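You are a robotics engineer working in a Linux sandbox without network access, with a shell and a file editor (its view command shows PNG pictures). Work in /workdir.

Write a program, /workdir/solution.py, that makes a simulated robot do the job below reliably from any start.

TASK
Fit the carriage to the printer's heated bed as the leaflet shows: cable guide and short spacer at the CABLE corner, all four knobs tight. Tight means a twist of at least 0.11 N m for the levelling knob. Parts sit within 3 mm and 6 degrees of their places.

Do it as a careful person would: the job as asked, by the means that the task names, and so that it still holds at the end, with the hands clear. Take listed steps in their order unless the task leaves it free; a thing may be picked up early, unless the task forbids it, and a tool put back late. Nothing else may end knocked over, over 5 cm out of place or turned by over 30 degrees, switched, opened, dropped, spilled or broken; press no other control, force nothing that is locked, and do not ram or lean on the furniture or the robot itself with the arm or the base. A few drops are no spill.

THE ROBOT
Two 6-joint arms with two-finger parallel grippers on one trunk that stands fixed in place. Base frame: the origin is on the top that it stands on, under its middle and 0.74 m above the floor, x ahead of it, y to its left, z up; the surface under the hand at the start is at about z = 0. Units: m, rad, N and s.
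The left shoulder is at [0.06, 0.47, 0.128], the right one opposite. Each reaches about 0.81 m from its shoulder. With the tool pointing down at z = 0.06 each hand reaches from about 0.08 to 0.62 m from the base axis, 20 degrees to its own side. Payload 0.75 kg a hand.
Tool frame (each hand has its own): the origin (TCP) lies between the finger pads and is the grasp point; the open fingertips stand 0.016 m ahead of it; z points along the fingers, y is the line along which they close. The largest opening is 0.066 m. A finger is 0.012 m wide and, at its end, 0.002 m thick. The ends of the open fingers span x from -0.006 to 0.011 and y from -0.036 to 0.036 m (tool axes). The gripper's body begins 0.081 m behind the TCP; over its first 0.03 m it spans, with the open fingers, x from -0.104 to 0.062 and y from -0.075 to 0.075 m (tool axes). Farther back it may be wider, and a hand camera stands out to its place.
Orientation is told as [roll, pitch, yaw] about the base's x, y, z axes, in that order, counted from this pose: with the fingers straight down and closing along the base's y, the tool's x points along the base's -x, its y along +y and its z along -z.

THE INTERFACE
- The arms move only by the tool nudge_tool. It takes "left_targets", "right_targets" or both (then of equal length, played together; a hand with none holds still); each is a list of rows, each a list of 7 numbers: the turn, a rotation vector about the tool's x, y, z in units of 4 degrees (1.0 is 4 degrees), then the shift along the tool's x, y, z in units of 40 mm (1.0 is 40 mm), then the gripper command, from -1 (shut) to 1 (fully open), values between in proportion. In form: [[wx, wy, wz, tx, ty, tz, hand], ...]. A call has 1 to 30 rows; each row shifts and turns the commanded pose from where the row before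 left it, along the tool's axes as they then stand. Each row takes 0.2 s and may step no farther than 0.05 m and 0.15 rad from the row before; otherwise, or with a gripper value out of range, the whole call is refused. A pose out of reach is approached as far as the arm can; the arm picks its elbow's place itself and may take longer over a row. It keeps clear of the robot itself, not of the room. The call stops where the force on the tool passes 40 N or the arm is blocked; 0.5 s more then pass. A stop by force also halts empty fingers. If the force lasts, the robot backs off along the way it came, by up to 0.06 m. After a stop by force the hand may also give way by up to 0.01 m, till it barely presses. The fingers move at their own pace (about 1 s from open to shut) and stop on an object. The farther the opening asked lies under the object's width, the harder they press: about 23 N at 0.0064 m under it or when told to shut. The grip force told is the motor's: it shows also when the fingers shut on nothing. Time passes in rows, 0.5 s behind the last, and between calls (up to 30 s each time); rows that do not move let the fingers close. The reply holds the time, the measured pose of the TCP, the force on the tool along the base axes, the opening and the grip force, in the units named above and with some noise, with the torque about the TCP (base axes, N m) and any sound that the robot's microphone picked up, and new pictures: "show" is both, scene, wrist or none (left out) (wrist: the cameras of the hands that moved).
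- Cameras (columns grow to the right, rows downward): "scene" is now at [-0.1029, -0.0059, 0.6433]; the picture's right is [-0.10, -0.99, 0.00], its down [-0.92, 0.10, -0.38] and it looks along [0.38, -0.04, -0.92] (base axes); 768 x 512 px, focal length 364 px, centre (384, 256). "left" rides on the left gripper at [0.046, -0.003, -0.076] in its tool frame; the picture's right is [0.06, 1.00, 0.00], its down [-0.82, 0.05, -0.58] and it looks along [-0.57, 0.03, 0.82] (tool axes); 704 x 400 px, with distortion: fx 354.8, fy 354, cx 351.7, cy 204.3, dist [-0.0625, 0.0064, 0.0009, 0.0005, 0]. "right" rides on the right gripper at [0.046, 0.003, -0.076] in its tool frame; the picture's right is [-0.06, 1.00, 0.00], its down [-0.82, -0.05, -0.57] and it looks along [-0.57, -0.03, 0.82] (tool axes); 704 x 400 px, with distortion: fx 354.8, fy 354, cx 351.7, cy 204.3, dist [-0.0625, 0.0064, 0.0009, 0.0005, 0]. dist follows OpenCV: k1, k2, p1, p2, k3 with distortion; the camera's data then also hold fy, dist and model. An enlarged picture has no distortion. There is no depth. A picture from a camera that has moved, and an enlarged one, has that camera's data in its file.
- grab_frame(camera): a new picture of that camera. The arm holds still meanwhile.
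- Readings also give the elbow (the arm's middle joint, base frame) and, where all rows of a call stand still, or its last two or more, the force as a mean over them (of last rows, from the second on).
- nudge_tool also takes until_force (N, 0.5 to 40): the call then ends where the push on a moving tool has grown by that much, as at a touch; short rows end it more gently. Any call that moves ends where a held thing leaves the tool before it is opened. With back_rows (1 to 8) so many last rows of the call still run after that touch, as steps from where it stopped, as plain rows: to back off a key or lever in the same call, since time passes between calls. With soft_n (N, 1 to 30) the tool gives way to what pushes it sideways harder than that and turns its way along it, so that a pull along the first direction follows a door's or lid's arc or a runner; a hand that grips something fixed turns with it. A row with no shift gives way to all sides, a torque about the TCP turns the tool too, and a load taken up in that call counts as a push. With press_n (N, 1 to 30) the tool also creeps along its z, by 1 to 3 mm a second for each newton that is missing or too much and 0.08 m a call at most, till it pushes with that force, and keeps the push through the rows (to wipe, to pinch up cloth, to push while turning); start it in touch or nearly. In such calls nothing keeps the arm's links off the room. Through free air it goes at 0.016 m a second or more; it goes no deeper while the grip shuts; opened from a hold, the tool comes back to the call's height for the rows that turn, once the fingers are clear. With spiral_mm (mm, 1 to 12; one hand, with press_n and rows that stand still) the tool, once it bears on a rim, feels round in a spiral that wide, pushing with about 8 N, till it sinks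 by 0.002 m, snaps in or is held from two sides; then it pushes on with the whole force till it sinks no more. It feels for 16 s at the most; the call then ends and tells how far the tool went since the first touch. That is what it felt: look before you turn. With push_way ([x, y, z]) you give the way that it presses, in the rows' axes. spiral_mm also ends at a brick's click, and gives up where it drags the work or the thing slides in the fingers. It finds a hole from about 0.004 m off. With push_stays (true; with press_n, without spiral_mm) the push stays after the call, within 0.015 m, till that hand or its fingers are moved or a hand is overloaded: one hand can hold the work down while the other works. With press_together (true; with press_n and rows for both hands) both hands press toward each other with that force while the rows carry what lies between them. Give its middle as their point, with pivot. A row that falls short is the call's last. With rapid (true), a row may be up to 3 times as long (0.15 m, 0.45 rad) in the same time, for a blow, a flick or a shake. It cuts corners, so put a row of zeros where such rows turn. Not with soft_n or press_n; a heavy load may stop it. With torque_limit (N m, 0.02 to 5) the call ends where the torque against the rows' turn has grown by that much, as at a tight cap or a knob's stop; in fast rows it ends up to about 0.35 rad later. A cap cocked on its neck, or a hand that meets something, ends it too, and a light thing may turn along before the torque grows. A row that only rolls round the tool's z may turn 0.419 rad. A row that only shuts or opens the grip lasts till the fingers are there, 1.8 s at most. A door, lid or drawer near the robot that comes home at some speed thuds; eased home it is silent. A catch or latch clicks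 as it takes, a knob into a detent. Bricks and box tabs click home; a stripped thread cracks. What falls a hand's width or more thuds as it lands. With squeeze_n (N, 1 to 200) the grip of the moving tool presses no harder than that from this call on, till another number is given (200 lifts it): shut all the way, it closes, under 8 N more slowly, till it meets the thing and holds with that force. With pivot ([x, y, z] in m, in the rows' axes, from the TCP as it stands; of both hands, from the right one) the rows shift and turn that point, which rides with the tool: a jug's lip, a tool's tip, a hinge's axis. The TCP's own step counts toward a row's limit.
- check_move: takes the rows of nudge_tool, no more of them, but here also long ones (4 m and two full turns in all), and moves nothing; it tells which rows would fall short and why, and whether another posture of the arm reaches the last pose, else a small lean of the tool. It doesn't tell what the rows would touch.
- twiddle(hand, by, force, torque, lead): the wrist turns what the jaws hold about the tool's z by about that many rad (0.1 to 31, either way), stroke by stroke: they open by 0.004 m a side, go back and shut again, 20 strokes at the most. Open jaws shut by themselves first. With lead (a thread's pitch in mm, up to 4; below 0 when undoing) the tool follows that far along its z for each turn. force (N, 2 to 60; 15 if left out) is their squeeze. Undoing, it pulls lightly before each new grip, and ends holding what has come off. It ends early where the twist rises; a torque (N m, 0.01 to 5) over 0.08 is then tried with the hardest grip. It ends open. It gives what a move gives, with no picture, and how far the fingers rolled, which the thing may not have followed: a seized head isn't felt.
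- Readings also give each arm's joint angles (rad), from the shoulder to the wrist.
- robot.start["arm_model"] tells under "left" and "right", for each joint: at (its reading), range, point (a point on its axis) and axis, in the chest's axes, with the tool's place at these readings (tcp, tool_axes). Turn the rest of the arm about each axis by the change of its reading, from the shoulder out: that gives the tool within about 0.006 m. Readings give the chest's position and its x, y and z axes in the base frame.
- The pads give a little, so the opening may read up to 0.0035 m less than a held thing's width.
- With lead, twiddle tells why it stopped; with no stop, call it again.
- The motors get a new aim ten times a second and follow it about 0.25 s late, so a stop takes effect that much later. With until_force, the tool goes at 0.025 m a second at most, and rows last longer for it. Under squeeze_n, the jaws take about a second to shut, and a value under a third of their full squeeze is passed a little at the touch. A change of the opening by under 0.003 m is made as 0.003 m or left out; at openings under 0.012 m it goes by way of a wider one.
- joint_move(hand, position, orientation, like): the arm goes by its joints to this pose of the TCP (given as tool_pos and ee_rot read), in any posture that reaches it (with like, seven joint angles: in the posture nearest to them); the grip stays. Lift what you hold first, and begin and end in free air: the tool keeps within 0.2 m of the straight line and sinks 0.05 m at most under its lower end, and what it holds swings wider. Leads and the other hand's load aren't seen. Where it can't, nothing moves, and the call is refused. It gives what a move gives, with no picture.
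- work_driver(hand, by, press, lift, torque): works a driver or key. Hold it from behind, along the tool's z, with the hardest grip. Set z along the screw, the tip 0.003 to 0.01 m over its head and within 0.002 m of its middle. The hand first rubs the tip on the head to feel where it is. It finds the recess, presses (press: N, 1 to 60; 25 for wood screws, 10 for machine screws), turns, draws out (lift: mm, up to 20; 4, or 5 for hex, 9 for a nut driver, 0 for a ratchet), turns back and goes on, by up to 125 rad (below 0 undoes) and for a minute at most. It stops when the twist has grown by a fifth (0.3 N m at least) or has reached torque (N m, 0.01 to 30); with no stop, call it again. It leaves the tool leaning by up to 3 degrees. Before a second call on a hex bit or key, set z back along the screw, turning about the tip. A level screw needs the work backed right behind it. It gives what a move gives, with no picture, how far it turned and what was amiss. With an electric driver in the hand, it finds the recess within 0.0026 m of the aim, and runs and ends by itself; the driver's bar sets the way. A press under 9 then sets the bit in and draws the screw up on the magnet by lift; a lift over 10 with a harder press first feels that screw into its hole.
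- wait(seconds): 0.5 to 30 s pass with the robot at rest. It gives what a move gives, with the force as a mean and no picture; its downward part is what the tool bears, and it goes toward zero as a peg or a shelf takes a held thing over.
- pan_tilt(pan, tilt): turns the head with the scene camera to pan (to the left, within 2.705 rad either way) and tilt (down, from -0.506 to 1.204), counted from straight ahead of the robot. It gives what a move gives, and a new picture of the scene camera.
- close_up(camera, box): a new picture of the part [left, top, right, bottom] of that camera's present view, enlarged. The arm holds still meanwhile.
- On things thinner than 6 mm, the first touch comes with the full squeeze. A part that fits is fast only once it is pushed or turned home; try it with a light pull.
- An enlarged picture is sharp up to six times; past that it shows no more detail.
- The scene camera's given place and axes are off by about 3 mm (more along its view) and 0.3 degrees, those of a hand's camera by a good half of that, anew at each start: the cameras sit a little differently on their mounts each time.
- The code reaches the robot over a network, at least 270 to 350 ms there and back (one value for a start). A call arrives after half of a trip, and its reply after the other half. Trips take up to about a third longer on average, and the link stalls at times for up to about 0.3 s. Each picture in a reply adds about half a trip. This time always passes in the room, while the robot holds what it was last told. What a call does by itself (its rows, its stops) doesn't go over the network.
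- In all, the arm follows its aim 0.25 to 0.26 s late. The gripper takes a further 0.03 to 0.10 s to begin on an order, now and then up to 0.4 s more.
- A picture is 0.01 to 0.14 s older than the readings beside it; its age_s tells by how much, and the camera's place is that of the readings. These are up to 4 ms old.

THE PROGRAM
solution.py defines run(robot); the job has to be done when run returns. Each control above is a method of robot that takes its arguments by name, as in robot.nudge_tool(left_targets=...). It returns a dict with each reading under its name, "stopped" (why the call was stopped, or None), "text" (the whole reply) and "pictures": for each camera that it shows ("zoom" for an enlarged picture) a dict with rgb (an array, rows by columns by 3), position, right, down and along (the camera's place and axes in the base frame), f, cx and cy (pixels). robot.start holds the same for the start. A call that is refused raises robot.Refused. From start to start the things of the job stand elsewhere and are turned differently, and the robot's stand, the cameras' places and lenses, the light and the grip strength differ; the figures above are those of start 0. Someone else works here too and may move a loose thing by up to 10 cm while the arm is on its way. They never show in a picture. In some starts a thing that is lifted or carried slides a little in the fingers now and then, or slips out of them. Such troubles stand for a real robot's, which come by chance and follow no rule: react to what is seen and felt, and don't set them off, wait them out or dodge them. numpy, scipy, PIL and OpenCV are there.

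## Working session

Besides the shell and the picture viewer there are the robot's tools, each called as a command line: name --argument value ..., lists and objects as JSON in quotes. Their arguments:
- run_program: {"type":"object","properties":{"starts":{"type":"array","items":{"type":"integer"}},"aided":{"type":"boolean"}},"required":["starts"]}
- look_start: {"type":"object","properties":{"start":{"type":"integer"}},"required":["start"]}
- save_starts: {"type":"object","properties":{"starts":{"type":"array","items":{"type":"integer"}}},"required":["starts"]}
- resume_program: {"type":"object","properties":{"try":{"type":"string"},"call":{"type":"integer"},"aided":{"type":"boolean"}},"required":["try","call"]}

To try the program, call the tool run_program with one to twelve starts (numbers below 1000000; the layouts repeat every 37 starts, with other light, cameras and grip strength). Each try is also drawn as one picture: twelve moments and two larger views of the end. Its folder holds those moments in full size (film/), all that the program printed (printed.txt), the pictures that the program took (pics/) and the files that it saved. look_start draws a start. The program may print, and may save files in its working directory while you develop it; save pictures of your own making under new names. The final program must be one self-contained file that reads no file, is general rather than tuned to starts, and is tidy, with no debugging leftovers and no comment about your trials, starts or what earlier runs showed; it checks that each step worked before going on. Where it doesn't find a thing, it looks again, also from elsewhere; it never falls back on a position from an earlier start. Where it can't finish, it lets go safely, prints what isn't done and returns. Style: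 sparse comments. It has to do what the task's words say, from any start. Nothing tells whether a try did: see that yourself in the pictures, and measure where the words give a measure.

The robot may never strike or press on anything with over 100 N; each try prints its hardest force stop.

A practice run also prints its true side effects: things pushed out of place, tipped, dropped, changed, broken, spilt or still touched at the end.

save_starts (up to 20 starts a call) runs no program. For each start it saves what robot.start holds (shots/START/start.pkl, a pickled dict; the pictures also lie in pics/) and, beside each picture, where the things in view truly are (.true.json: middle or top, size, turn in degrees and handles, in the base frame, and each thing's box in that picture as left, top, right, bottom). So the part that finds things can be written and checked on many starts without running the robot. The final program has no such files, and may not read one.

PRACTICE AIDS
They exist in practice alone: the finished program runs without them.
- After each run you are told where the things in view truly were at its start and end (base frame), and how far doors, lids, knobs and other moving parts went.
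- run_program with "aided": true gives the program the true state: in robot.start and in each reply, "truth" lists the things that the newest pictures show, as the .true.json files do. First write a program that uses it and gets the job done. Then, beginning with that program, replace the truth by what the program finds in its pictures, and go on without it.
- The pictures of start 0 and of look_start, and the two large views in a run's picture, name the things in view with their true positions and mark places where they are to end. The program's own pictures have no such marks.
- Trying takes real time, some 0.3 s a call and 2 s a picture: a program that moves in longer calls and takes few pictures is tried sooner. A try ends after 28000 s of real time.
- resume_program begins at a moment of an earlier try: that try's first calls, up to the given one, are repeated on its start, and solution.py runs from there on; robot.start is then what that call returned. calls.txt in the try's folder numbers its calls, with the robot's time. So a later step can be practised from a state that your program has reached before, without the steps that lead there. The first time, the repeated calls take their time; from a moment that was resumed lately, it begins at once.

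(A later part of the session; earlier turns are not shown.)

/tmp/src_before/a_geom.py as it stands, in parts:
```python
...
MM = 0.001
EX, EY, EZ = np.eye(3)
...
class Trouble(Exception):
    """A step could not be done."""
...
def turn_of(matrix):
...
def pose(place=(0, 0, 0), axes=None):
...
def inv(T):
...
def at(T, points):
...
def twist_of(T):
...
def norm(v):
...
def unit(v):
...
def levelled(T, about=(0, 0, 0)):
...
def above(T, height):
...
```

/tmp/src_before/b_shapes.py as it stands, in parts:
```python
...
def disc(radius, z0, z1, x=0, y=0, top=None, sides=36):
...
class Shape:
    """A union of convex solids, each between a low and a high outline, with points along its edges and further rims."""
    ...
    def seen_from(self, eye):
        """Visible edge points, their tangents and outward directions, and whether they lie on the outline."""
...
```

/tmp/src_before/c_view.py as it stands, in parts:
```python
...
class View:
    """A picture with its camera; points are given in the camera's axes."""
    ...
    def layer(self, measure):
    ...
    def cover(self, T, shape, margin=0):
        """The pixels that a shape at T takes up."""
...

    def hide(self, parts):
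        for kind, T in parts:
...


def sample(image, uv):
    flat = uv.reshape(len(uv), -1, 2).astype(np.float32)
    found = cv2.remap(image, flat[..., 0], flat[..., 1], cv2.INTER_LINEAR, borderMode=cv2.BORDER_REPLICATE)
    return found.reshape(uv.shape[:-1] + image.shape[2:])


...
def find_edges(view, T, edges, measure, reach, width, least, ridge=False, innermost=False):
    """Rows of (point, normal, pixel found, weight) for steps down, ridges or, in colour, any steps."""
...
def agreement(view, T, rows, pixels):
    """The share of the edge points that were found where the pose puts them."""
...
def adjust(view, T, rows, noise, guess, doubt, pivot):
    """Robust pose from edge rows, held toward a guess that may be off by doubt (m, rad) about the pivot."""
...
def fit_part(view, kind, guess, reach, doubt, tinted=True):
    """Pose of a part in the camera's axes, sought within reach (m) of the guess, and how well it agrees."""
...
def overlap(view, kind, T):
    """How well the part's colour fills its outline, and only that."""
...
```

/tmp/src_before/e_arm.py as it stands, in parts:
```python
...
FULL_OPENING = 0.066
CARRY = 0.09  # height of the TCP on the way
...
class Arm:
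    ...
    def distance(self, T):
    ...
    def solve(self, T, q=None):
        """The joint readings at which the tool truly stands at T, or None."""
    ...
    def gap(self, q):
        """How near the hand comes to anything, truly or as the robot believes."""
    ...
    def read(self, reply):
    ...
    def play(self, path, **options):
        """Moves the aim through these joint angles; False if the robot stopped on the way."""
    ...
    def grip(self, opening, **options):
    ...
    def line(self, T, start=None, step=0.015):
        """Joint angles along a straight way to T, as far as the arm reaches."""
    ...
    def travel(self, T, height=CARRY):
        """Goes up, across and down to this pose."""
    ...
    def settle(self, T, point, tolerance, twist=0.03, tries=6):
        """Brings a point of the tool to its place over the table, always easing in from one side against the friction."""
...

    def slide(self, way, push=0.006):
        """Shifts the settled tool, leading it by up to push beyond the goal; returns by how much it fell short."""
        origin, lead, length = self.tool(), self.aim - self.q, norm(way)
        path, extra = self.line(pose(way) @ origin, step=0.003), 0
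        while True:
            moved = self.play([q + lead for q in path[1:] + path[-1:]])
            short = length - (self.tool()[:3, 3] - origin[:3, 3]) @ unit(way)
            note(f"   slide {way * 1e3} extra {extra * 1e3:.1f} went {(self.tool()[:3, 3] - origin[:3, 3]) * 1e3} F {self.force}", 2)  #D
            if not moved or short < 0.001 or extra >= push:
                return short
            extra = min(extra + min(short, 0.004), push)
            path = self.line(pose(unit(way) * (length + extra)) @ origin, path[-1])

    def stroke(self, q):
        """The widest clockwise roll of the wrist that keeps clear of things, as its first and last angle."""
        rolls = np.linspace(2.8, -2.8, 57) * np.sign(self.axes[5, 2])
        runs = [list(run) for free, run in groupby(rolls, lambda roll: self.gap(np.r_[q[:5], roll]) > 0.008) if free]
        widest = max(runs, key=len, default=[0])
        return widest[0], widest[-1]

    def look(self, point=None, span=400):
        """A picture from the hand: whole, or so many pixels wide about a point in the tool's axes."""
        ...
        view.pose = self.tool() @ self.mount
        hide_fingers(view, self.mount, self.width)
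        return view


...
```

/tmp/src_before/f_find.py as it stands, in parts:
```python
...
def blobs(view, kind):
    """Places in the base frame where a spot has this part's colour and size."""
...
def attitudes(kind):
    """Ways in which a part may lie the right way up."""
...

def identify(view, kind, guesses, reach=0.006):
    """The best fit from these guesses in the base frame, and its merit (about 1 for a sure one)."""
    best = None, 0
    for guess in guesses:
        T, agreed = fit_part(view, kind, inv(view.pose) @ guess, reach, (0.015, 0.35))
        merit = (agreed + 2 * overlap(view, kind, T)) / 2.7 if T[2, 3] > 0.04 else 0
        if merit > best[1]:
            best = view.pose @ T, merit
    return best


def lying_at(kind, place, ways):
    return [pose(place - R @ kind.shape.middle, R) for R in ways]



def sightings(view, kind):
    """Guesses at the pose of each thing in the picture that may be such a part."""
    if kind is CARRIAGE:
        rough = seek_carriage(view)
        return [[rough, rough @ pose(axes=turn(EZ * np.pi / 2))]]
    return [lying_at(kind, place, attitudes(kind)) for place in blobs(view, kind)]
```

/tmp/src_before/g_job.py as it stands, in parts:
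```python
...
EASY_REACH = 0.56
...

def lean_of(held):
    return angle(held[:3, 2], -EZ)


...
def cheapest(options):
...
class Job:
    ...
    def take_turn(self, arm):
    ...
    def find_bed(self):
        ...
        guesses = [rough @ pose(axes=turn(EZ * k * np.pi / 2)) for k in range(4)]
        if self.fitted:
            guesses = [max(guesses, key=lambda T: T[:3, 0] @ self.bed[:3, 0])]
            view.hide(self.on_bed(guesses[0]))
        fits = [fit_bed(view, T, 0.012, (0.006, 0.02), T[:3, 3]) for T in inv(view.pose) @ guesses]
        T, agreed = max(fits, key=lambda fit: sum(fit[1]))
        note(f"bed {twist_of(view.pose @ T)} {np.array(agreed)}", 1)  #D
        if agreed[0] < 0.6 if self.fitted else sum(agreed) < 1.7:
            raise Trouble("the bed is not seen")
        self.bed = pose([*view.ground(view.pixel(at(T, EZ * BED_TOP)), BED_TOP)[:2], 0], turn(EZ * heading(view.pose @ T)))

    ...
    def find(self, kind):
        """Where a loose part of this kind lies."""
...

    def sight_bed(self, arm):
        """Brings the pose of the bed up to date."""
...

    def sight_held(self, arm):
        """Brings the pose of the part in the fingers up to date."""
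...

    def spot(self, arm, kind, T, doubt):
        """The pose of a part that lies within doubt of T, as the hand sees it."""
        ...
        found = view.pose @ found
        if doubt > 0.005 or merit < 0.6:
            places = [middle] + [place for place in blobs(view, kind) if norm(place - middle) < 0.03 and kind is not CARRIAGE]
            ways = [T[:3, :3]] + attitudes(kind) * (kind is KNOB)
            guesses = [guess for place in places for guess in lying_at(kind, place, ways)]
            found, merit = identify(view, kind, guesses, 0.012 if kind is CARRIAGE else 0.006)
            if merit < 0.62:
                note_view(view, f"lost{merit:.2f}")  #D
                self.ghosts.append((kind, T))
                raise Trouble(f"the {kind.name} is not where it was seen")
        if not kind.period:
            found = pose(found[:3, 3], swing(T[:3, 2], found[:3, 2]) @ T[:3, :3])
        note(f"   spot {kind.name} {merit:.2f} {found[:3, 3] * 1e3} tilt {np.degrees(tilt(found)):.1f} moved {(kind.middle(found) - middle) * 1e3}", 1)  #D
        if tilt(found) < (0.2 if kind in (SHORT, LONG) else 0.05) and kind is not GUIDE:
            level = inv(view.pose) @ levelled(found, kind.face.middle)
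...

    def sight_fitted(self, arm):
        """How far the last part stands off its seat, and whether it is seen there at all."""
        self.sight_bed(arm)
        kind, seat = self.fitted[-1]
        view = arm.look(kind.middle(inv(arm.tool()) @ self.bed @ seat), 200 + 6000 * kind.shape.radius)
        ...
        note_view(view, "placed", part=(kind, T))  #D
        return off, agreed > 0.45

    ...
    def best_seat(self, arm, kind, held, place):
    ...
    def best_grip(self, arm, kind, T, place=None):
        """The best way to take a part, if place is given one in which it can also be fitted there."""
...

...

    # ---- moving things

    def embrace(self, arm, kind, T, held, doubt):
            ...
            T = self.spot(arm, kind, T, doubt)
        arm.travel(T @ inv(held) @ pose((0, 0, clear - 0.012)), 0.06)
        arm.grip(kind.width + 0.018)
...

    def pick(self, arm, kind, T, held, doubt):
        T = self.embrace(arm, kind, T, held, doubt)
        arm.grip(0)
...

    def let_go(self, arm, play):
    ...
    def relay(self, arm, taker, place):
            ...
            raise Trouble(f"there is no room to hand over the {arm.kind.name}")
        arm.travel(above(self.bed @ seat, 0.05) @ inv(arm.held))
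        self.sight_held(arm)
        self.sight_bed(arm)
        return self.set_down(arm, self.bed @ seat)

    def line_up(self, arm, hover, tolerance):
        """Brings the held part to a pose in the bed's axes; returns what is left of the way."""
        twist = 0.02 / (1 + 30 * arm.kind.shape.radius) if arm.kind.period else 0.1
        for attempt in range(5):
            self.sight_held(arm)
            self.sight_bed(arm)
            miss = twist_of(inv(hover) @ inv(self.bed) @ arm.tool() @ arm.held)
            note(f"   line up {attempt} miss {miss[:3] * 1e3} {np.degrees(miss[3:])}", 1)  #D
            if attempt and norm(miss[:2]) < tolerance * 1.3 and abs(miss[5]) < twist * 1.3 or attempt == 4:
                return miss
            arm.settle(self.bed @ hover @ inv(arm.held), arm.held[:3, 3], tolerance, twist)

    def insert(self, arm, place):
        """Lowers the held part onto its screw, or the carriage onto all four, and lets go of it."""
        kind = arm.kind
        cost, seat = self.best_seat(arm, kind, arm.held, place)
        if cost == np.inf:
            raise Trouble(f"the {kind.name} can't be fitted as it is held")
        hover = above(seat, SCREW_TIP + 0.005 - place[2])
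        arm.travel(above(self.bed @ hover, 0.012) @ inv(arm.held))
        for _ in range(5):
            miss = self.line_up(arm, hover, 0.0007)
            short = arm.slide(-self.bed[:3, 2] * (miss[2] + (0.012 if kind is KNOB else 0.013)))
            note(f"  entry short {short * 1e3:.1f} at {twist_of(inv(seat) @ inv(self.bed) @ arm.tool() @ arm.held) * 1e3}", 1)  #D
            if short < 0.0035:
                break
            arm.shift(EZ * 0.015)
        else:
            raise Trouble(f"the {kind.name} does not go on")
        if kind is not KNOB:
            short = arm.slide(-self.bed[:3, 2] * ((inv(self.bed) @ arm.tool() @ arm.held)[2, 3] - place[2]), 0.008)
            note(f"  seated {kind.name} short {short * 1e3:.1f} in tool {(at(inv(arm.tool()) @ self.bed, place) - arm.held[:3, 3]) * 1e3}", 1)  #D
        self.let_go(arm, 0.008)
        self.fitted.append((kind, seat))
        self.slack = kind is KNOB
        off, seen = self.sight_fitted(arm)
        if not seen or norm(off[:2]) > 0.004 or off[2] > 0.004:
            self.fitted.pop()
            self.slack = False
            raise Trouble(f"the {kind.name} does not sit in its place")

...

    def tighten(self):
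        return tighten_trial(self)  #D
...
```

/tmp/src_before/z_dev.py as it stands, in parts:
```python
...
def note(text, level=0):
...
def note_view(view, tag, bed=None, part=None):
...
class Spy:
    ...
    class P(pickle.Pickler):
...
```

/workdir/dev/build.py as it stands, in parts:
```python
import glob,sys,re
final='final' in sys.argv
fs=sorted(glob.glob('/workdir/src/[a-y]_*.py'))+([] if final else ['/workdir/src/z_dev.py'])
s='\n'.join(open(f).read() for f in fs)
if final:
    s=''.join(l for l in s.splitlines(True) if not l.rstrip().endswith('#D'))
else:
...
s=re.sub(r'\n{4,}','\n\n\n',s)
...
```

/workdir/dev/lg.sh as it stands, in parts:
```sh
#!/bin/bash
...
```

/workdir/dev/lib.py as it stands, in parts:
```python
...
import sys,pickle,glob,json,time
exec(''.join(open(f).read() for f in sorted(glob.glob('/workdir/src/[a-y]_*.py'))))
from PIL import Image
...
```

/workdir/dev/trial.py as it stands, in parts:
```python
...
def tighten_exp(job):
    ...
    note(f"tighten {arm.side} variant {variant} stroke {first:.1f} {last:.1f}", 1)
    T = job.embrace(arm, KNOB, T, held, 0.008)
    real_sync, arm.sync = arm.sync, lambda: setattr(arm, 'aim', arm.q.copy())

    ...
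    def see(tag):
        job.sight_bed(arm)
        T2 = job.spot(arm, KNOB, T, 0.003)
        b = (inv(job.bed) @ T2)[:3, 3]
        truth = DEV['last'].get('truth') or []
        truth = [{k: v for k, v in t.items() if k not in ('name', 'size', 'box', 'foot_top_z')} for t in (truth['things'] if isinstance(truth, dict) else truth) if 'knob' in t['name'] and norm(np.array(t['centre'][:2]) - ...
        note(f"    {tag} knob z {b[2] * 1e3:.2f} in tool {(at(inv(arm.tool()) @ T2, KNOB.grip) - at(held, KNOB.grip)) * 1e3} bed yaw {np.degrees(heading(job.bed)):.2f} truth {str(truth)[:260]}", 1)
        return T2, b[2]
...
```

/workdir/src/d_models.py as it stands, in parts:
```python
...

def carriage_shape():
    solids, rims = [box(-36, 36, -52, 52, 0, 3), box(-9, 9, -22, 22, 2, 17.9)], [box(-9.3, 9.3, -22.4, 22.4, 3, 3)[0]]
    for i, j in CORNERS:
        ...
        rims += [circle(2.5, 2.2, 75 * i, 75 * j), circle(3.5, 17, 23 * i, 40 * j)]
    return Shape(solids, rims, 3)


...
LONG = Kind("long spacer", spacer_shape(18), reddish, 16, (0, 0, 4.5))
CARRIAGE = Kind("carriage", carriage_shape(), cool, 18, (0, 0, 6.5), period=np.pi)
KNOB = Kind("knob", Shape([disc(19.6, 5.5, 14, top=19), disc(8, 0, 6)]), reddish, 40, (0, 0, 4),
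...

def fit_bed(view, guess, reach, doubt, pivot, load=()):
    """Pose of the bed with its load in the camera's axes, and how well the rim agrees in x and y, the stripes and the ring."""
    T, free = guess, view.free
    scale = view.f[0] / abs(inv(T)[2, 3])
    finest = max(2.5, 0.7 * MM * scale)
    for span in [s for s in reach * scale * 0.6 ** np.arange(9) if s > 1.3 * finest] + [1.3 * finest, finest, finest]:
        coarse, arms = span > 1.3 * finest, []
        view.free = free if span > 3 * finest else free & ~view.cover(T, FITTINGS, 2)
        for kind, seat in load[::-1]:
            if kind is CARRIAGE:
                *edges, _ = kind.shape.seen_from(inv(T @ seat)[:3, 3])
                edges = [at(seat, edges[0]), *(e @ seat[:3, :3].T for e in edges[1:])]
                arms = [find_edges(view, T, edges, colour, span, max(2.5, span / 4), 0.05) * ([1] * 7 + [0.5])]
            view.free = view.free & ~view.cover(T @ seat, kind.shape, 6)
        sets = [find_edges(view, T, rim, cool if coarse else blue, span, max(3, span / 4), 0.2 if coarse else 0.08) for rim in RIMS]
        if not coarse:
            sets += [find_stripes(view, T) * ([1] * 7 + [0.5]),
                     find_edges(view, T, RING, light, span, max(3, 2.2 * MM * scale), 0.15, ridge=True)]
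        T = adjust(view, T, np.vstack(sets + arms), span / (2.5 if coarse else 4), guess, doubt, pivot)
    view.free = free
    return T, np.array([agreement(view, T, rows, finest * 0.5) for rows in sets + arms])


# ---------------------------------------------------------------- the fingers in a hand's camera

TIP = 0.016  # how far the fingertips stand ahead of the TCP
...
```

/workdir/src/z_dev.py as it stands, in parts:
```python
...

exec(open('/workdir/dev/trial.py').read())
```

```bash
cd /workdir; python3 dev/mont.py /tmp/m1.png 2 0.8 runs/012_start4/ov/{0255_lost0.40,0281_lost0.52,0351_lost0.59}.jpg runs/012_start5/ov/0030_lost0.55.jpg; dev/lg.sh 012_start4 205 460 "settle\|ckpt\|slide\|sight held" 120 | head -60
```

```text
[99 205] sight bed [0.92 0.91 0.35] moved [-2.06 0.2 0.03] [-0.04 -0.11 0.22]
[100 205] placed cable guide 0.83 off [-0.6 -0.74 0.99] [-0.19 -0.19 0.13]
[101 207] short spacer by left cost 0.00 direct True
[104 217] spot short spacer 0.99 [332.39 241.09 8.93] tilt 0.0 moved [ 3.38 -3.27 -0.07]
[109 226] spot short spacer 0.87 [332.8 240.55 8.05] tilt 0.3 moved [ 0.17 -0.3 -0.04]
[109 226] pick miss [ 0.08 -0.85 16.28]
[112 232] gripped 0.0129 held [ 2.34 0. 14.94] tilt 0.2
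[117 241] sight bed [0.67 0.9 0. ] moved [ 0.42 -0.26 0.42] [ 0.09 0.02 -1.04]
[117 241] line up 0 miss [-1.58 1.61 9.49] [-0.31 0.15 1.15]
[121 248] sight bed [0.69 0.89 0. ] moved [-0.29 0.14 0.37] [0.01 0.01 0.03]
[121 248] line up 1 miss [ 0.3 1.67 -2.13] [ 0.04 0.05 -0.17]
[129 266] sight bed [0.67 0.89 0. ] moved [ 0.14 -0.39 -0.25] [ 0.01 0.03 -0.02]
[129 266] line up 2 miss [-0.53 1.56 -0.86] [-0.01 0.19 -0.04]
[132 270] sight bed [0.69 0.92 0. ] moved [0.01 0.2 0.07] [-0.04 -0.04 -0.01]
[132 270] line up 3 miss [0.69 1.25 0.72] [ 0.18 -0.18 -0.02]
[136 276] sight bed [0.7 0.89 0. ] moved [-0.25 -0.2 0.1 ] [0.02 0.05 0. ]
[136 276] line up 4 miss [-0.24 1.81 0.78] [ 0.21 0.16 -0.07]
[139 282] entry short 6.2 at [ 0.52 1.48 28.26 16.47 -3.57 -1.71]
[142 284] sight bed [0.66 0.91 0. ] moved [ 1.44 0.91 -0.06] [ 0.03 0. -0.17]
[142 284] line up 0 miss [-0.79 0.54 5.99] [0.21 0.1 0.09]
[147 293] sight bed [0.68 0.89 0. ] moved [-0.09 -0.09 0.18] [-0.04 -0. 0.04]
[147 293] line up 1 miss [0.54 2.35 1.25] [ 0.2 -0.05 0.07]
[155 312] sight bed [0.69 0.9 0. ] moved [-0.21 -0.07 -0.39] [ 0.02 -0.01 -0.01]
[155 312] line up 2 miss [1.33 2.36 0.78] [ 0.25 0.07 -0.07]
[160 321] sight bed [0.7 0.9 0. ] moved [ 0.1 0.36 -0.16] [-0.01 -0. -0.01]
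[160 321] line up 3 miss [ 0.53 1.27 -1.4 ] [0.02 0.07 0.02]
[163 325] sight bed [0.69 0.89 0. ] moved [-0.02 -0.06 0.39] [ 0.01 -0.02 -0. ]
[163 325] line up 4 miss [ 0.13 1.69 -0.55] [ 0.08 -0.05 0.01]
[166 331] entry short 6.2 at [ 0.78 0.67 28.18 11.77 -7.04 0.12]
[169 332] sight bed [0.67 0.91 0. ] moved [ 0.12 0. -0.25] [-0.01 -0.01 -0.01]
[169 332] line up 0 miss [-1.1 0.27 3.08] [ 0.06 -0.04 0.12]
[173 339] sight bed [0.68 0.88 0. ] moved [ 0.08 -0.14 0.26] [ 0.01 0.02 -0.04]
[173 339] line up 1 miss [-0.19 1.59 1.34] [0.09 0.22 0.22]
[176 343] sight bed [0.68 0.89 0. ] moved [-0.2 0.03 -0.13] [0.02 0.04 0.03]
[176 343] line up 2 miss [0.5 1.87 1.3 ] [ 0.21 -0.05 0.23]
[183 358] sight bed [0.69 0.9 0. ] moved [ 0.35 0.12 -0.01] [-0.02 -0.01 0. ]
[183 358] line up 3 miss [ 0.23 2.19 -0.02] [ 0.15 -0.28 -0.22]
[188 368] sight bed [0.68 0.89 0. ] moved [-0.02 -0.2 0.13] [-0. -0.02 0. ]
[188 368] line up 4 miss [-0.05 2.23 0.35] [ 0.26 -0.09 -0.1 ]
[191 373] entry short 6.2 at [ 0.35 1.63 28.24 15.88 -7.75 -1.62]
[194 375] sight bed [0.66 0.91 0. ] moved [0.13 0.07 0.04] [-0.01 0.01 -0.05]
[194 375] line up 0 miss [-0.45 2.16 6.77] [ 0.41 -0.2 -0.02]
[201 390] sight bed [0.68 0.88 0. ] moved [-0.11 0.26 -0.23] [-0.01 -0.01 -0.01]
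[201 390] line up 1 miss [0.15 2.03 0.99] [ 0.32 0.16 -0. ]
[205 397] sight bed [0.68 0.9 0. ] moved [-0.11 0.14 0.08] [0. 0.01 0.01]
[205 397] line up 2 miss [-0.31 2.08 0.57] [ 0.29 -0.15 0.18]
[210 406] sight bed [0.7 0.9 0. ] moved [ 0.16 -0.29 -0.15] [ 0. -0.05 0.01]
[210 406] line up 3 miss [-0.58 1.9 -0.68] [ 0.07 0.24 -0. ]
[215 416] sight bed [0.7 0.9 0. ] moved [0.13 0.21 0.27] [0.03 0.03 0. ]
[215 416] line up 4 miss [-0.3 1.64 -0.68] [ 0.06 0.08 -0.12]
[218 421] entry short 6.5 at [ 1. 2.27 28.47 16.24 -5.8 -1.02]
[221 423] sight bed [0.67 0.91 0. ] moved [ 0.11 0.15 -0.09] [-0.02 0.01 -0.05]
[221 423] line up 0 miss [0.23 2.79 5.57] [ 0.46 -0.2 -0.02]
[226 432] sight bed [0.68 0.91 0. ] moved [-0.08 0.08 -0.03] [-0.02 0.01 0.01]
[226 432] line up 1 miss [-0.12 1.9 0.59] [ 0.17 -0.34 -0.05]
[230 439] sight bed [0.68 0.9 0. ] moved [-0.13 -0.26 0.08] [0.03 0.02 0.02]
[230 439] line up 2 miss [0.12 1.53 1.15] [ 0.23 -0.2 -0.09]
[233 443] sight bed [0.69 0.88 0. ] moved [ 0.28 -0.13 -0.11] [-0.03 -0.03 -0.01]
[233 443] line up 3 miss [ 0.28 2. -1.23] [ 0.01 -0.03 -0.04]
[236 447] sight bed [0.7 0.89 0. ] moved [-0.08 0.29 -0.01] [ 0.02 -0.02 0.01]
```

View /tmp/m1.png

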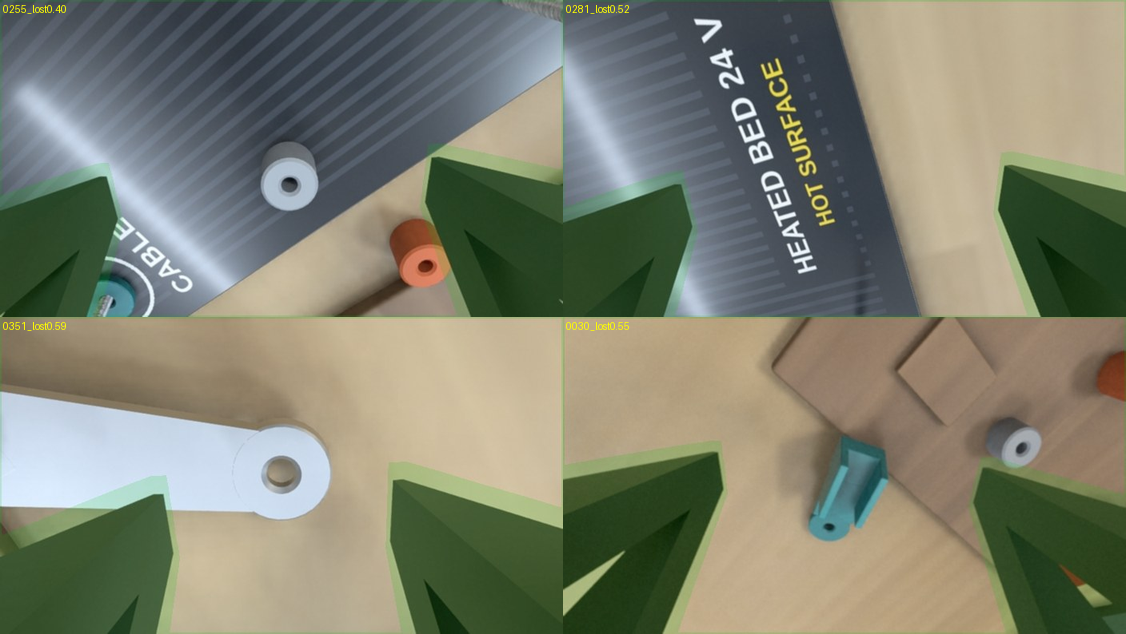

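```bash
cd /workdir; python3 - <<'E'
def sub(p,old,new,n=1):
    s=open(p).read(); assert s.count(old)>=1,(p,old[:60]); open(p,'w').write(s.replace(old,new) if n==0 else s.replace(old,new,n))
def between(p,a,b,new):
    s=open(p).read(); i=s.index(a); j=s.index(b,i) if b else len(s); open(p,'w').write(s[:i]+new+s[j:])
C,D,Ef,F,G=('/workdir/src/'+n for n in('c_view.py','d_models.py','e_arm.py','f_find.py','g_job.py'))
between(C,'    def hide(self','\n\ndef sample','''    def hide(self, T, shape, margin=7):
        self.free = self.free & ~self.cover(T, shape, margin)
''')
sub(D,'def carriage_shape():\n    solids, rims = [','def carriage_solids():\n    solids, rims = [')
sub(D,'    return Shape(solids, rims, 3)\n','''    return solids, rims


def mounted_shape():
    """The carriage on its spacers with the screws standing through it, in the bed's axes."""
    solids, rims = carriage_solids()
    screws = [disc(2, 24, 37.3, 75 * i, 75 * j, sides=12) for i, j in CORNERS]
    return Shape([[outline + 22 * EZ for outline in solid] for solid in solids] + screws, [rim + 22 * EZ for rim in rims], 2)
''')
sub(D,'CARRIAGE = Kind("carriage", carriage_shape(), cool','MOUNTED = mounted_shape()\nCARRIAGE = Kind("carriage", Shape(*carriage_solids(), 3), cool')
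between(D,'def fit_bed(','# ---------------------------------------------------------------- the fingers in a hand','''def fit_bed(view, guess, reach, doubt, pivot, load=()):
    """Pose of the loaded bed in the camera's axes, and how well its rim in x and y, stripes, ring and carriage agree."""
    T, free = guess, view.free
    scale = view.f[0] / abs(inv(T)[2, 3])
    finest = max(2.5, 0.7 * MM * scale)
    for span in [s for s in reach * scale * 0.6 ** np.arange(9) if s > 1.3 * finest] + [1.3 * finest, finest, finest]:
        coarse, width = span > 1.3 * finest, max(3, span / 4)
        stripes = ring = carriage = np.zeros((0, 8))
        for kind, seat in load[::-1]:
            if kind is CARRIAGE:
                carriage = find_edges(view, T, MOUNTED.seen_from(inv(T)[:3, 3])[:3], colour, span, width, 0.05)
            view.hide(T @ seat, kind.shape, 6)
        if span < 3 * finest:
            view.hide(T, FITTINGS, 2)
        rims = [find_edges(view, T, rim, cool if coarse else blue, span, width, 0.2 if coarse else 0.08) for rim in RIMS]
        if not coarse:
            stripes, ring = find_stripes(view, T), find_edges(view, T, RING, light, span, max(3, 2.2 * MM * scale), 0.15, ridge=True)
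        sets = rims + [stripes, ring, carriage]
        rows = np.vstack([rows * ([1] * 7 + [trust]) for rows, trust in zip(sets, (1, 1, 0.5, 1, 0.5))])
        rows[:, 7] /= 0.2 + (norm(at(T, rows[:, :3]) - pivot) / 0.1) ** 2
        T, view.free = adjust(view, T, rows, span / (2.5 if coarse else 4), guess, doubt, pivot), free
    return T, np.array([agreement(view, T, rows, finest * 0.5) for rows in sets])


''')
between(Ef,'    def slide(self','    def stroke(','''    def slide(self, way, push=0.006):
        """Shifts the settled tool step by step until it trails by push; returns by how much it fell short."""
        origin, lead, length = self.tool(), self.aim - self.q, norm(way)
        path, told, went = [self.q], 0, 0
        while length - went > 0.001 and told - went < push:
            told += min(length - went, 0.009, push + 0.004 - (told - went))
            path = self.line(pose(unit(way) * told) @ origin, path[-1], 0.003)
            moved = self.play([q + lead for q in path[1:] + path[-1:]])
            went = (self.tool()[:3, 3] - origin[:3, 3]) @ unit(way)
            note(f"   slide {length * 1e3:.1f} told {told * 1e3:.1f} went {(self.tool()[:3, 3] - origin[:3, 3]) * 1e3} F {self.force}", 2)  #D
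            if not moved:
                break
        return length - went

    def reaches(self, T):
        q = self.solve(T)
        return q is not None and self.gap(q) > 0.008

''')
sub(Ef,'''        hide_fingers(view, self.mount, self.width)
        return view
''','''        hide_fingers(view, self.mount, self.width)
        return view
''')
# job
between(G,'        if self.fitted:\n            guesses = [max','        self.bed = pose([*view.ground','''        if self.fitted:
            guesses = [max(guesses, key=lambda T: T[:3, 0] @ self.bed[:3, 0])]
        fits = [fit_bed(view, T, 0.012, (0.006, 0.02), T[:3, 3], self.fitted) for T in inv(view.pose) @ guesses]
        T, agreed = max(fits, key=lambda fit: fit[1].sum())
        note(f"bed {twist_of(view.pose @ T)} {agreed}", 1)  #D
        if agreed[:2].sum() < 1.2 or agreed.sum() < 2.4 and not self.fitted:
            raise Trouble("the bed is not seen")
''')
sub(G,'''                            key=lambda fit: sum(fit[1]))
            note_view(view, "cal", bed=T)  #D
            if min(agreed[:2]) > 0.7:''','''                            key=lambda fit: fit[1].sum())
            note_view(view, "cal", bed=T)  #D
            if min(agreed[:3]) > 0.65:''')
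between(G,'    def sight_bed(','    def sight_held(','''    def sight_bed(self, arm, afresh=False):
        """Brings the pose of the bed up to date, if the picture bears it out."""
        view = arm.look()
        if arm.kind:
            view.hide(inv(arm.mount) @ arm.held, arm.kind.shape)
        near = at(inv(self.bed), arm.tool()[:3, 3]) * [1, 1, 0]
        level = levelled(self.bed, near)
        guess = inv(view.pose) @ above(level, -level[2, 3]) if afresh else inv(view.pose) @ self.bed
        fits = [fit_bed(view, guess, reach, (reach * 0.7, 0.012), at(guess, near), self.fitted)
                for reach in ((0.003, 0.007, 0.014) if afresh else (0.002,))]
        T, agreed = max(fits, key=lambda fit: fit[1] @ [1, 1, 0.5, 0.5, 3])
        seen = agreed[4] > 0.55 or (min(agreed[:2]) > 0.55 if afresh else min(max(agreed[:2]), agreed[2]) > 0.55)
        note(f"   sight bed {afresh:d} {seen:d} {agreed} moved {(at(inv(self.bed) @ view.pose @ T, near) - near) * 1e3} {np.degrees(turn_of((inv(self.bed) @ view.pose @ T)[:3, :3]))}", 1)  #D
        note_view(view, "bed", bed=T)  #D
        if seen:
            self.bed = view.pose @ T
        return seen

    def locate_bed(self, arm, hover):
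        """Finds the bed afresh from near a pose of the held part, where the part does not hide what matters."""
        ahead = {KNOB: 0.027, CARRIAGE: 0.065}.get(arm.kind, 0)
        for shift, rise in [(ahead, 0.012 if arm.kind is KNOB else 0.025), (ahead, 0.06), (-0.09, 0.03), (0.04, 0.04), (0, 0.1)]:
            tool = self.bed @ hover @ inv(arm.held)
            tool = pose(EZ * rise - tool[:3, 0] * [1, 1, 0] * shift) @ tool
            if arm.reaches(tool):
                arm.travel(tool, min(CARRY, tool[2, 3]) if norm((tool - arm.tool())[:2, 3]) < 0.04 else CARRY)
                self.sight_held(arm)
                if self.sight_bed(arm, afresh=True):
                    return
        raise Trouble("the bed is not where it was")

''')
between(G,'        if doubt > 0.005 or merit < 0.6:','        if not kind.period:\n            found = pose(found','''        if doubt > 0.005 or merit < 0.6:
            places = [middle] + [place for place in blobs(view, kind) if norm(place - middle) < 0.03 and kind is not CARRIAGE]
            fits = []
            for ways in [T[:3, :3]], attitudes(kind) * (kind is not CARRIAGE):
                if not fits or fits[0][1] < 0.85:
                    guesses = [guess for place in places for guess in lying_at(kind, place, ways)]
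                    fits.append(identify(view, kind, guesses, 0.012 if kind is CARRIAGE else 0.006))
            found, merit = max(fits, key=lambda fit: fit[1])
            if merit < 0.62:
                note_view(view, f"lost{merit:.2f}")  #D
                self.ghosts.append((kind, T))
                raise Trouble(f"the {kind.name} is not where it was seen")
''')
sub(G,'''        self.sight_bed(arm)
        kind, seat = self.fitted[-1]''','''        self.sight_bed(arm, afresh=True)
        kind, seat = self.fitted[-1]''')
sub(G,'return off, agreed > 0.45','return off, agreed > 0.52')
between(G,'    # ---- moving things','        arm.travel(T @ inv(held) @ pose((0, 0, clear - 0.012))','''    def plan(self, arms, taker, kind, T, place):
        """The best way to take a part: its cost, the hold, the arm and whether it then goes straight to its place."""
        near = [arm for arm in arms if arm is taker or arm.distance(pose(at(self.bed, place))) < EASY_REACH]
        ways = [(np.inf, None, None, False)] + [(*self.best_grip(arm, kind, T, place), True) for arm in near]
        if cheapest(ways)[0] > 3 and kind is not CARRIAGE:
            ways += [(cost + 3, held, arm, False) for cost, held, arm in (self.best_grip(arm, kind, T) for arm in arms)]
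        if cheapest(ways)[0] == np.inf:
            self.ghosts.append((kind, T))
            raise Trouble(f"the {kind.name} is out of reach")
        return cheapest(ways)

    # ---- moving things

    def inspect(self, arm, kind, T, held, doubt):
        """Takes a first look at a part from the hand that is to hold it."""
        self.take_turn(arm)
        arm.travel(T @ inv(held) @ pose((0.012, 0, standoff(kind, held) - 0.03)))
        arm.grip(FULL_OPENING)
        return self.spot(arm, kind, T, doubt)

    def embrace(self, arm, kind, T, held):
        """Brings the open fingers round a part; returns its pose."""
        clear = standoff(kind, held)
''')
sub(G,'''def lean_of(held):''','''def standoff(kind, held):
    """The shift along the tool's z that brings the fingertips clear of the part."""
    near = at(held, kind.shape.hull)
    return near[abs(near[:, 0]) < 0.023, 2].min() - TIP - 0.006


def lean_of(held):''')
sub(G,'''    def pick(self, arm, kind, T, held, doubt):
        T = self.embrace(arm, kind, T, held, doubt)''','''    def pick(self, arm, kind, T, held):
        T = self.embrace(arm, kind, T, held)''')
sub(G,'''        arm.travel(above(self.bed @ seat, 0.05) @ inv(arm.held))
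        self.sight_held(arm)
        self.sight_bed(arm)
''','''        self.locate_bed(arm, above(seat, 0.04))
''')
between(G,'    def line_up(','    def tighten(','''    def line_up(self, arm, hover, tolerance):
        """Brings the held part to a pose in the bed's axes; returns what is left of the way."""
        twist = 0.02 / (1 + 30 * arm.kind.shape.radius) if arm.kind.period else 0.1
        self.locate_bed(arm, hover)
        arm.travel(above(self.bed @ hover, 0.006) @ inv(arm.held), 0)
        for attempt in range(4):
            arm.settle(self.bed @ hover @ inv(arm.held), arm.held[:3, 3], tolerance, twist)
            self.sight_held(arm)
            if arm.kind is not KNOB:
                self.sight_bed(arm)
            miss = twist_of(inv(hover) @ inv(self.bed) @ arm.tool() @ arm.held)
            note(f"   line up {attempt} miss {miss[:3] * 1e3} {np.degrees(miss[3:])}", 1)  #D
            if norm(miss[:2]) < tolerance * 1.3 and abs(miss[5]) < twist * 1.3:
                break
        return miss

    def insert(self, arm, place):
        """Lowers the held part onto its screw, or the carriage onto all four, and lets go of it."""
        kind = arm.kind
        cost, seat = self.best_seat(arm, kind, arm.held, place)
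        if cost == np.inf:
            raise Trouble(f"the {kind.name} can't be fitted as it is held")
        drop = SCREW_TIP + 0.005 - place[2]
        for aside in 0, 0, EX, -EX, EY, -EY:
            miss = self.line_up(arm, pose(EZ * drop + aside * 0.0012) @ seat, 0.0007)
            top = arm.tool()[2, 3]
            short = arm.slide(-self.bed[:3, 2] * (drop + miss[2]))
            note(f"  entry {kind.name} short {short * 1e3:.1f} at {twist_of(inv(seat) @ inv(self.bed) @ arm.tool() @ arm.held) * 1e3}", 1)  #D
            if short < 0.0035:
                break
            arm.shift(EZ * (top - arm.tool()[2, 3] + 0.008))
        else:
            raise Trouble(f"the {kind.name} does not go on")
        self.let_go(arm, 0.008)
        self.fitted.append((kind, seat))
        off, seen = self.sight_fitted(arm)
        if not seen or norm(off[:2]) > 0.004 or off[2] > 0.004:
            self.fitted.pop()
            raise Trouble(f"the {kind.name} does not sit in its place")
        self.slack = kind is KNOB

    def fit(self, kind, place):
        T, doubt = self.find(kind), 0.02
        taker = min(self.arms, key=lambda arm: arm.distance(pose(at(self.bed, place))))
        for _ in range(3):
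            _, held, arm, _ = self.plan(self.arms, taker, kind, T, place)
            T = self.inspect(arm, kind, T, held, doubt)
            cost, held, arm, direct = self.plan([arm], taker, kind, T, place)
            note(f" {kind.name} by {arm.side} cost {cost:.2f} lean {lean_of(held):.2f} direct {direct}", 1)  #D
            self.pick(arm, kind, T, held)
            if direct:
                return self.insert(arm, place)
            T, doubt = self.relay(arm, taker, place), 0.01
        raise Trouble(f"the {kind.name} can't be brought to its place")

''')
between(F,'def identify(','def lying_at','''def identify(view, kind, guesses, reach=0.006):
    """The best fit from these guesses in the base frame, and its merit (about 1 for a sure one)."""
    best = None, 0
    for guess in inv(view.pose) @ np.reshape(guesses, (-1, 4, 4)):
        around = view.cover(guess, kind.shape, round(10 * MM * view.f[0] / max(guess[2, 3], 0.05))) & (view.free > 0)
        if not around.any():
            continue
        tinted = kind is not SHORT or view.layer(cool)[around].mean() < 0.6
        T, agreed = fit_part(view, kind, guess, reach, (0.015, 0.35), tinted)
        merit = (agreed + 2 * overlap(view, kind, T)) / 2.7 if tinted else agreed
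        if merit > best[1] and T[2, 3] > 0.04:
            best = view.pose @ T, merit
    return best


''')
sub(F,'\n\n\n\ndef sightings','\n\n\ndef sightings')
E
grep -n "hide(" src/*.py; sed -n '/^def blobs/,/^def attitudes/p' src/f_find.py | head -12; cat dev/d4.py
```

```text
src/c_view.py:48:    def hide(self, T, shape, margin=7):
src/d_models.py:117:            view.hide(T @ seat, kind.shape, 6)
src/d_models.py:119:            view.hide(T, FITTINGS, 2)
src/g_job.py:171:            view.hide(inv(arm.mount) @ arm.held, arm.kind.shape)
def blobs(view, kind):
    """Places in the base frame where a spot has this part's colour and size."""
    r, g, b = cv2.split(view.rgb)
    mask = (view.layer(kind.tint) > 0.45) & (view.free > 0)
    if kind is SHORT:
        mask &= (view.layer(teal) < 0.6) & (b > 0.45 * np.median(b))
    mask = mask.astype(np.uint8)
    cv2.drawContours(mask, cv2.findContours(mask, cv2.RETR_EXTERNAL, cv2.CHAIN_APPROX_SIMPLE)[0], -1, 1, -1)
    _, labels, stats, middles = cv2.connectedComponentsWithStats(mask)
    depth = cv2.distanceTransform(np.pad(mask, 1), cv2.DIST_L2, 5)[1:-1, 1:-1].copy()
    places = []
    for _ in range(60):
from d3 import *
pics,fits=loadrun('008_start0')
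F=[f for f in fits if f[5] and f[5][0]=='carriage' and f[0] in(191,196,210,228)]
p=[3.78,36,51.7,9,21.8,19,22.4,23,40,12.3,10.2,9.2,16.1,4.1,14.1,21.5,35,7.25,7.45,8.75,2.5]
K=make(p,0); V=[]
for f in F:
    v=viewof(pics,f); T,a=fit_part(v,K,f[5][1],0.002,(0.004,0.01),tinted=False); V.append((v,T))
rs=np.arange(2.5,14,0.1); zs=np.arange(2,22,0.2); a=np.linspace(0,2*np.pi,72,endpoint=False); ring=np.c_[np.cos(a),np.sin(a),0*a]
M=np.zeros((2,len(zs),len(rs))); N=M*0+1e-6
for v,T in V:
    L=v.layer(light); G=np.hypot(cv2.Sobel(L,cv2.CV_32F,1,0),cv2.Sobel(L,cv2.CV_32F,0,1)); G=np.minimum(G,0.5)
    eye=inv(T)[:3,3]
    for i,j in CORNERS:
        near=int(j*eye[1]>0)
        for iz,z in enumerate(zs):
            P=(rs[:,None,None]*ring+[23*i,40*j,z])*MM; uv=v.pixel(at(T,P)); w=sample(v.free,uv)*(uv[...,1]>2)
            M[near,iz]+=(sample(G,uv)*w).sum(1); N[near,iz]+=w.sum(1)
from scipy.ndimage import maximum_filter
A=M/N; S=A.mean(0)
for name,X in(('far',A[0]),('near',A[1]),('both',S)):
    pk=np.argwhere((X==maximum_filter(X,7))&(X>0.1)); print(name,[(round(rs[b],1).item(),round(zs[a],1).item(),round(X[a,b],2).item()) for a,b in sorted(pk,key=lambda k:-X[k[0],k[1]])[:9]])
im=np.hstack([A[0],A[1]])[::-1]; Image.fromarray(cv2.resize((im/im.max()*255).astype(np.uint8),None,fx=4,fy=5)).save('/tmp/m2.png')
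```

```bash
cd /workdir; cat > dev/ed.py <<'E'
def sub(p,old,new,n=1):
    s=open(p).read(); assert s.count(old)>=1,(p,old[:60]); open(p,'w').write(s.replace(old,new) if n==0 else s.replace(old,new,n))
def between(p,a,b,new):
    s=open(p).read(); i=s.index(a); j=s.index(b,i) if b else len(s); open(p,'w').write(s[:i]+new+s[j:])
A,B,C,D,Ef,F,G=('/workdir/src/'+n for n in('a_geom.py','b_shapes.py','c_view.py','d_models.py','e_arm.py','f_find.py','g_job.py'))
TR='/workdir/dev/trial.py'
E
python3 - <<'E'
exec(open('/workdir/dev/ed.py').read())
sub(G,'''        ahead = {KNOB: 0.027, CARRIAGE: 0.065}.get(arm.kind, 0)
        for shift, rise in [(ahead, 0.012 if arm.kind is KNOB else 0.025), (ahead, 0.06), (-0.09, 0.03), (0.04, 0.04), (0, 0.1)]:
            tool = self.bed @ hover @ inv(arm.held)
            tool = pose(EZ * rise - tool[:3, 0] * [1, 1, 0] * shift) @ tool
            if arm.reaches(tool):
                arm.travel(tool, min(CARRY, tool[2, 3]) if norm((tool - arm.tool())[:2, 3]) < 0.04 else CARRY)
''','''        step = 0.065 if arm.kind is CARRIAGE else 0.02
        for ahead, rise in [(step, 0.03), (step, 0.06), (-0.09, 0.03), (0.04, 0.04), (0, 0.1)]:
            tool = self.bed @ hover @ inv(arm.held)
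            tool = pose(EZ * rise - tool[:3, 0] * [1, 1, 0] * ahead) @ tool
            if arm.reaches(tool):
                arm.travel(tool)
''')
sub(F,'''        mask &= (view.layer(teal) < 0.6) & (b > 0.45 * np.median(b))
''','''        patch = np.ones((int(0.022 * view.f[0] / view.pose[2, 3]),) * 2, np.uint8)
        on_grey = cv2.morphologyEx(mask.astype(np.uint8), cv2.MORPH_OPEN, patch) > 0
        brighter = cv2.morphologyEx(view.layer(light), cv2.MORPH_TOPHAT, patch) > 0.3
        mask &= (view.layer(teal) < 0.6) & (b > 0.45 * np.median(b)) & (brighter | ~on_grey)
''')
E
cat > dev/s1.py <<'E'
exec(open('/workdir/dev/lib.py').read())
run=sys.argv[1]; pics,fits=loadrun(run); P={f[0]:f for f in fits}
for call in sorted(pics):
    if not int(sys.argv[2])<=call<=int(sys.argv[3]): continue
    p=loadpic(pics[call])
    if call in P: v=viewof(pics,P[call])
    elif p['position'][2]>0.5: v=View(p)
    else: continue
    out=[]
    for place in blobs(v,SHORT):
        T,m=identify(v,SHORT,lying_at(SHORT,place,attitudes(SHORT)))
        out.append(f"{np.round(place[:2]*1e3)} {m:.2f}")
    print(call,P[call][1] if call in P else 'head',round(p['f']),out)
E
python3 dev/s1.py 012_start4 238 320 | tr -s ' '; grep -A3 "short spacer" runs/012_start4/printed.txt | tail -3 | cut -c1-200
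```

```text
242 head 374 ['[-205. 470.] 0.47', '[ 111. -626.] 0.41']
243 head 1250 ['[411. -34.] 0.35']
244 head 872 ['[ 97. 470.] 0.32', '[415. -31.] 0.58']
255 lost0.40 627 ['[325. -1.] 0.84']
257 head 374 ['[-157. 457.] 0.44']
258 head 1250 ['[411. -34.] 0.40', '[322. -2.] 0.54']
259 head 872 ['[ 97. 469.] 0.35', '[323. -2.] 0.63', '[ 98. 375.] 0.50', '[415. -31.] 0.58']
260 head 374 ['[-205. 470.] 0.47', '[-205. 484.] 0.49', '[-205. 531.] 0.47']
261 head 872 ['[ 97. 470.] 0.33', '[323. -2.] 0.63', '[415. -31.] 0.58']
262 head 872 ['[ 81. 549.] 0.14', '[ 97. 470.] 0.35', '[ 6. 384.] 0.18', '[ -7. 426.] 0.39']
263 head 872 ['[411. -33.] 0.53', '[322. -1.] 0.62']
264 head 872 ['[ 269. -368.] 0.49', '[411. -32.] 0.52', '[322. -2.] 0.67', '[ 153. -486.] 0.45']
265 head 872 ['[703. 14.] 0.46']
266 head 872 ['[ 98. 470.] 0.34']
267 head 872 []
281 lost0.52 624 ['[300. -44.] 0.27']
283 head 374 ['[-204. 473.] 0.44']
284 head 1250 ['[411. -34.] 0.36', '[322. -2.] 0.50']
285 head 872 ['[ 97. 470.] 0.34', '[323. -2.] 0.62', '[415. -31.] 0.58']
286 head 374 ['[-205. 470.] 0.46', '[-205. 484.] 0.42', '[591. 835.] 0.73', '[462. 722.] 0.55']
287 head 872 ['[ 97. 470.] 0.32', '[323. -2.] 0.63', '[415. -31.] 0.58']
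288 head 872 ['[ 80. 548.] 0.23', '[ 94. 554.] 0.29', '[ 97. 470.] 0.34', '[ 6. 384.] 0.18', '[ -7. 427.] 0.42']
289 head 872 ['[411. -33.] 0.44', '[322. -1.] 0.61']
290 head 872 ['[ 269. -368.] 0.47', '[411. -32.] 0.52', '[322. -2.] 0.64', '[ 153. -486.] 0.45']
291 head 872 ['[703. 14.] 0.45']
292 head 872 ['[ 97. 470.] 0.35', '[ 89. 647.] 0.51']
293 head 872 []
308 lost0.05 625 ['[-58. -11.] 0.49', '[-57. -70.] 0.51']
311 head 374 ['[-205. 470.] 0.48', '[-205. 486.] 0.43', '[465. 723.] 0.61', '[462. 709.] 0.60']
312 head 1250 ['[411. -34.] 0.39', '[322. -2.] 0.50']
313 head 872 ['[ 97. 469.] 0.34', '[323. -2.] 0.63', '[415. -31.] 0.58']
314 head 374 ['[-204. 477.] 0.45', '[ 109. -627.] 0.43', '[465. 723.] 0.58', '[462. 709.] 0.62']
315 head 872 ['[ 97. 469.] 0.31', '[323. -2.] 0.63', '[415. -31.] 0.58']
316 head 872 ['[ 81. 549.] 0.14', '[ 97. 470.] 0.32', '[ 6. 385.] 0.16', '[ -7. 426.] 0.43']
317 head 872 ['[411. -33.] 0.43', '[322. -1.] 0.67']
318 head 872 ['[ 269. -368.] 0.45', '[411. -32.] 0.52', '[ 153. -486.] 0.44', '[322. -2.] 0.64']
319 head 872 ['[703. 14.] 0.45']
320 head 872 ['[ 98. 470.] 0.35']
[797] TROUBLE no short spacer is seen
[804] fitted 1 slack False
[804] real 1148
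```

```bash
cd /workdir; python3 - <<'E'
exec(open('/workdir/dev/ed.py').read())
sub(TR,"    T = job.embrace(arm, KNOB, T, held, 0.008)\n","    T = job.embrace(arm, KNOB, job.inspect(arm, KNOB, T, held, 0.008), held)\n")
sub(TR,"        job.sight_bed(arm)\n","")
sub(TR,"bed yaw {np.degrees(heading(job.bed)):.2f} truth {str(truth)[:260]}","truth {[(t['centre'], t.get('yaw_deg'), t.get('tilt_deg')) for t in truth]} bed {bedtruth}")
sub(TR,"        truth = [{k: v for","        bedtruth = [(t['centre'][:2], t.get('yaw_deg')) for t in (truth['things'] if isinstance(truth, dict) else truth) if 'heated' in t['name']]\n        truth = [{k: v for")
E
python3 -c "
import json,glob
t=json.load(open(glob.glob('/workdir/shots/3/pics/*scene*.true.json')[0]))
t=t['things'] if isinstance(t,dict) else t
print([x for x in t if 'knob' in x['name'] or 'heated' in x['name']][:2])"; python3 dev/build.py; python3 -m pyflakes solution.py 2>/dev/null | head; rm -f ckpt/*
```

```text
[{'name': 'heated bed', 'centre': [0.243, 0.022, 0.019], 'size': [0.2, 0.2, 0.038], 'yaw': -93.0, 'tilt': 0, 'foot_top_z': [0.0, 0.038], 'box': [339, 172, 440, 263]}, {'name': 'levelling knob', 'centre': [-0.021, 0.223, 0.007], 'size': [0.04, 0.04, 0.014], 'yaw': 43.0, 'tilt': 0, 'foot_top_z': [0.0, 0.014], 'box': [265, 312, 287, 333]}]
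1557 lines
```

```bash
cd /workdir; sed -i "s/t.get('yaw_deg')/t.get('yaw')/g; s/t.get('tilt_deg')/t.get('tilt')/g" dev/trial.py; python3 dev/build.py
```

```text
1557 lines
```

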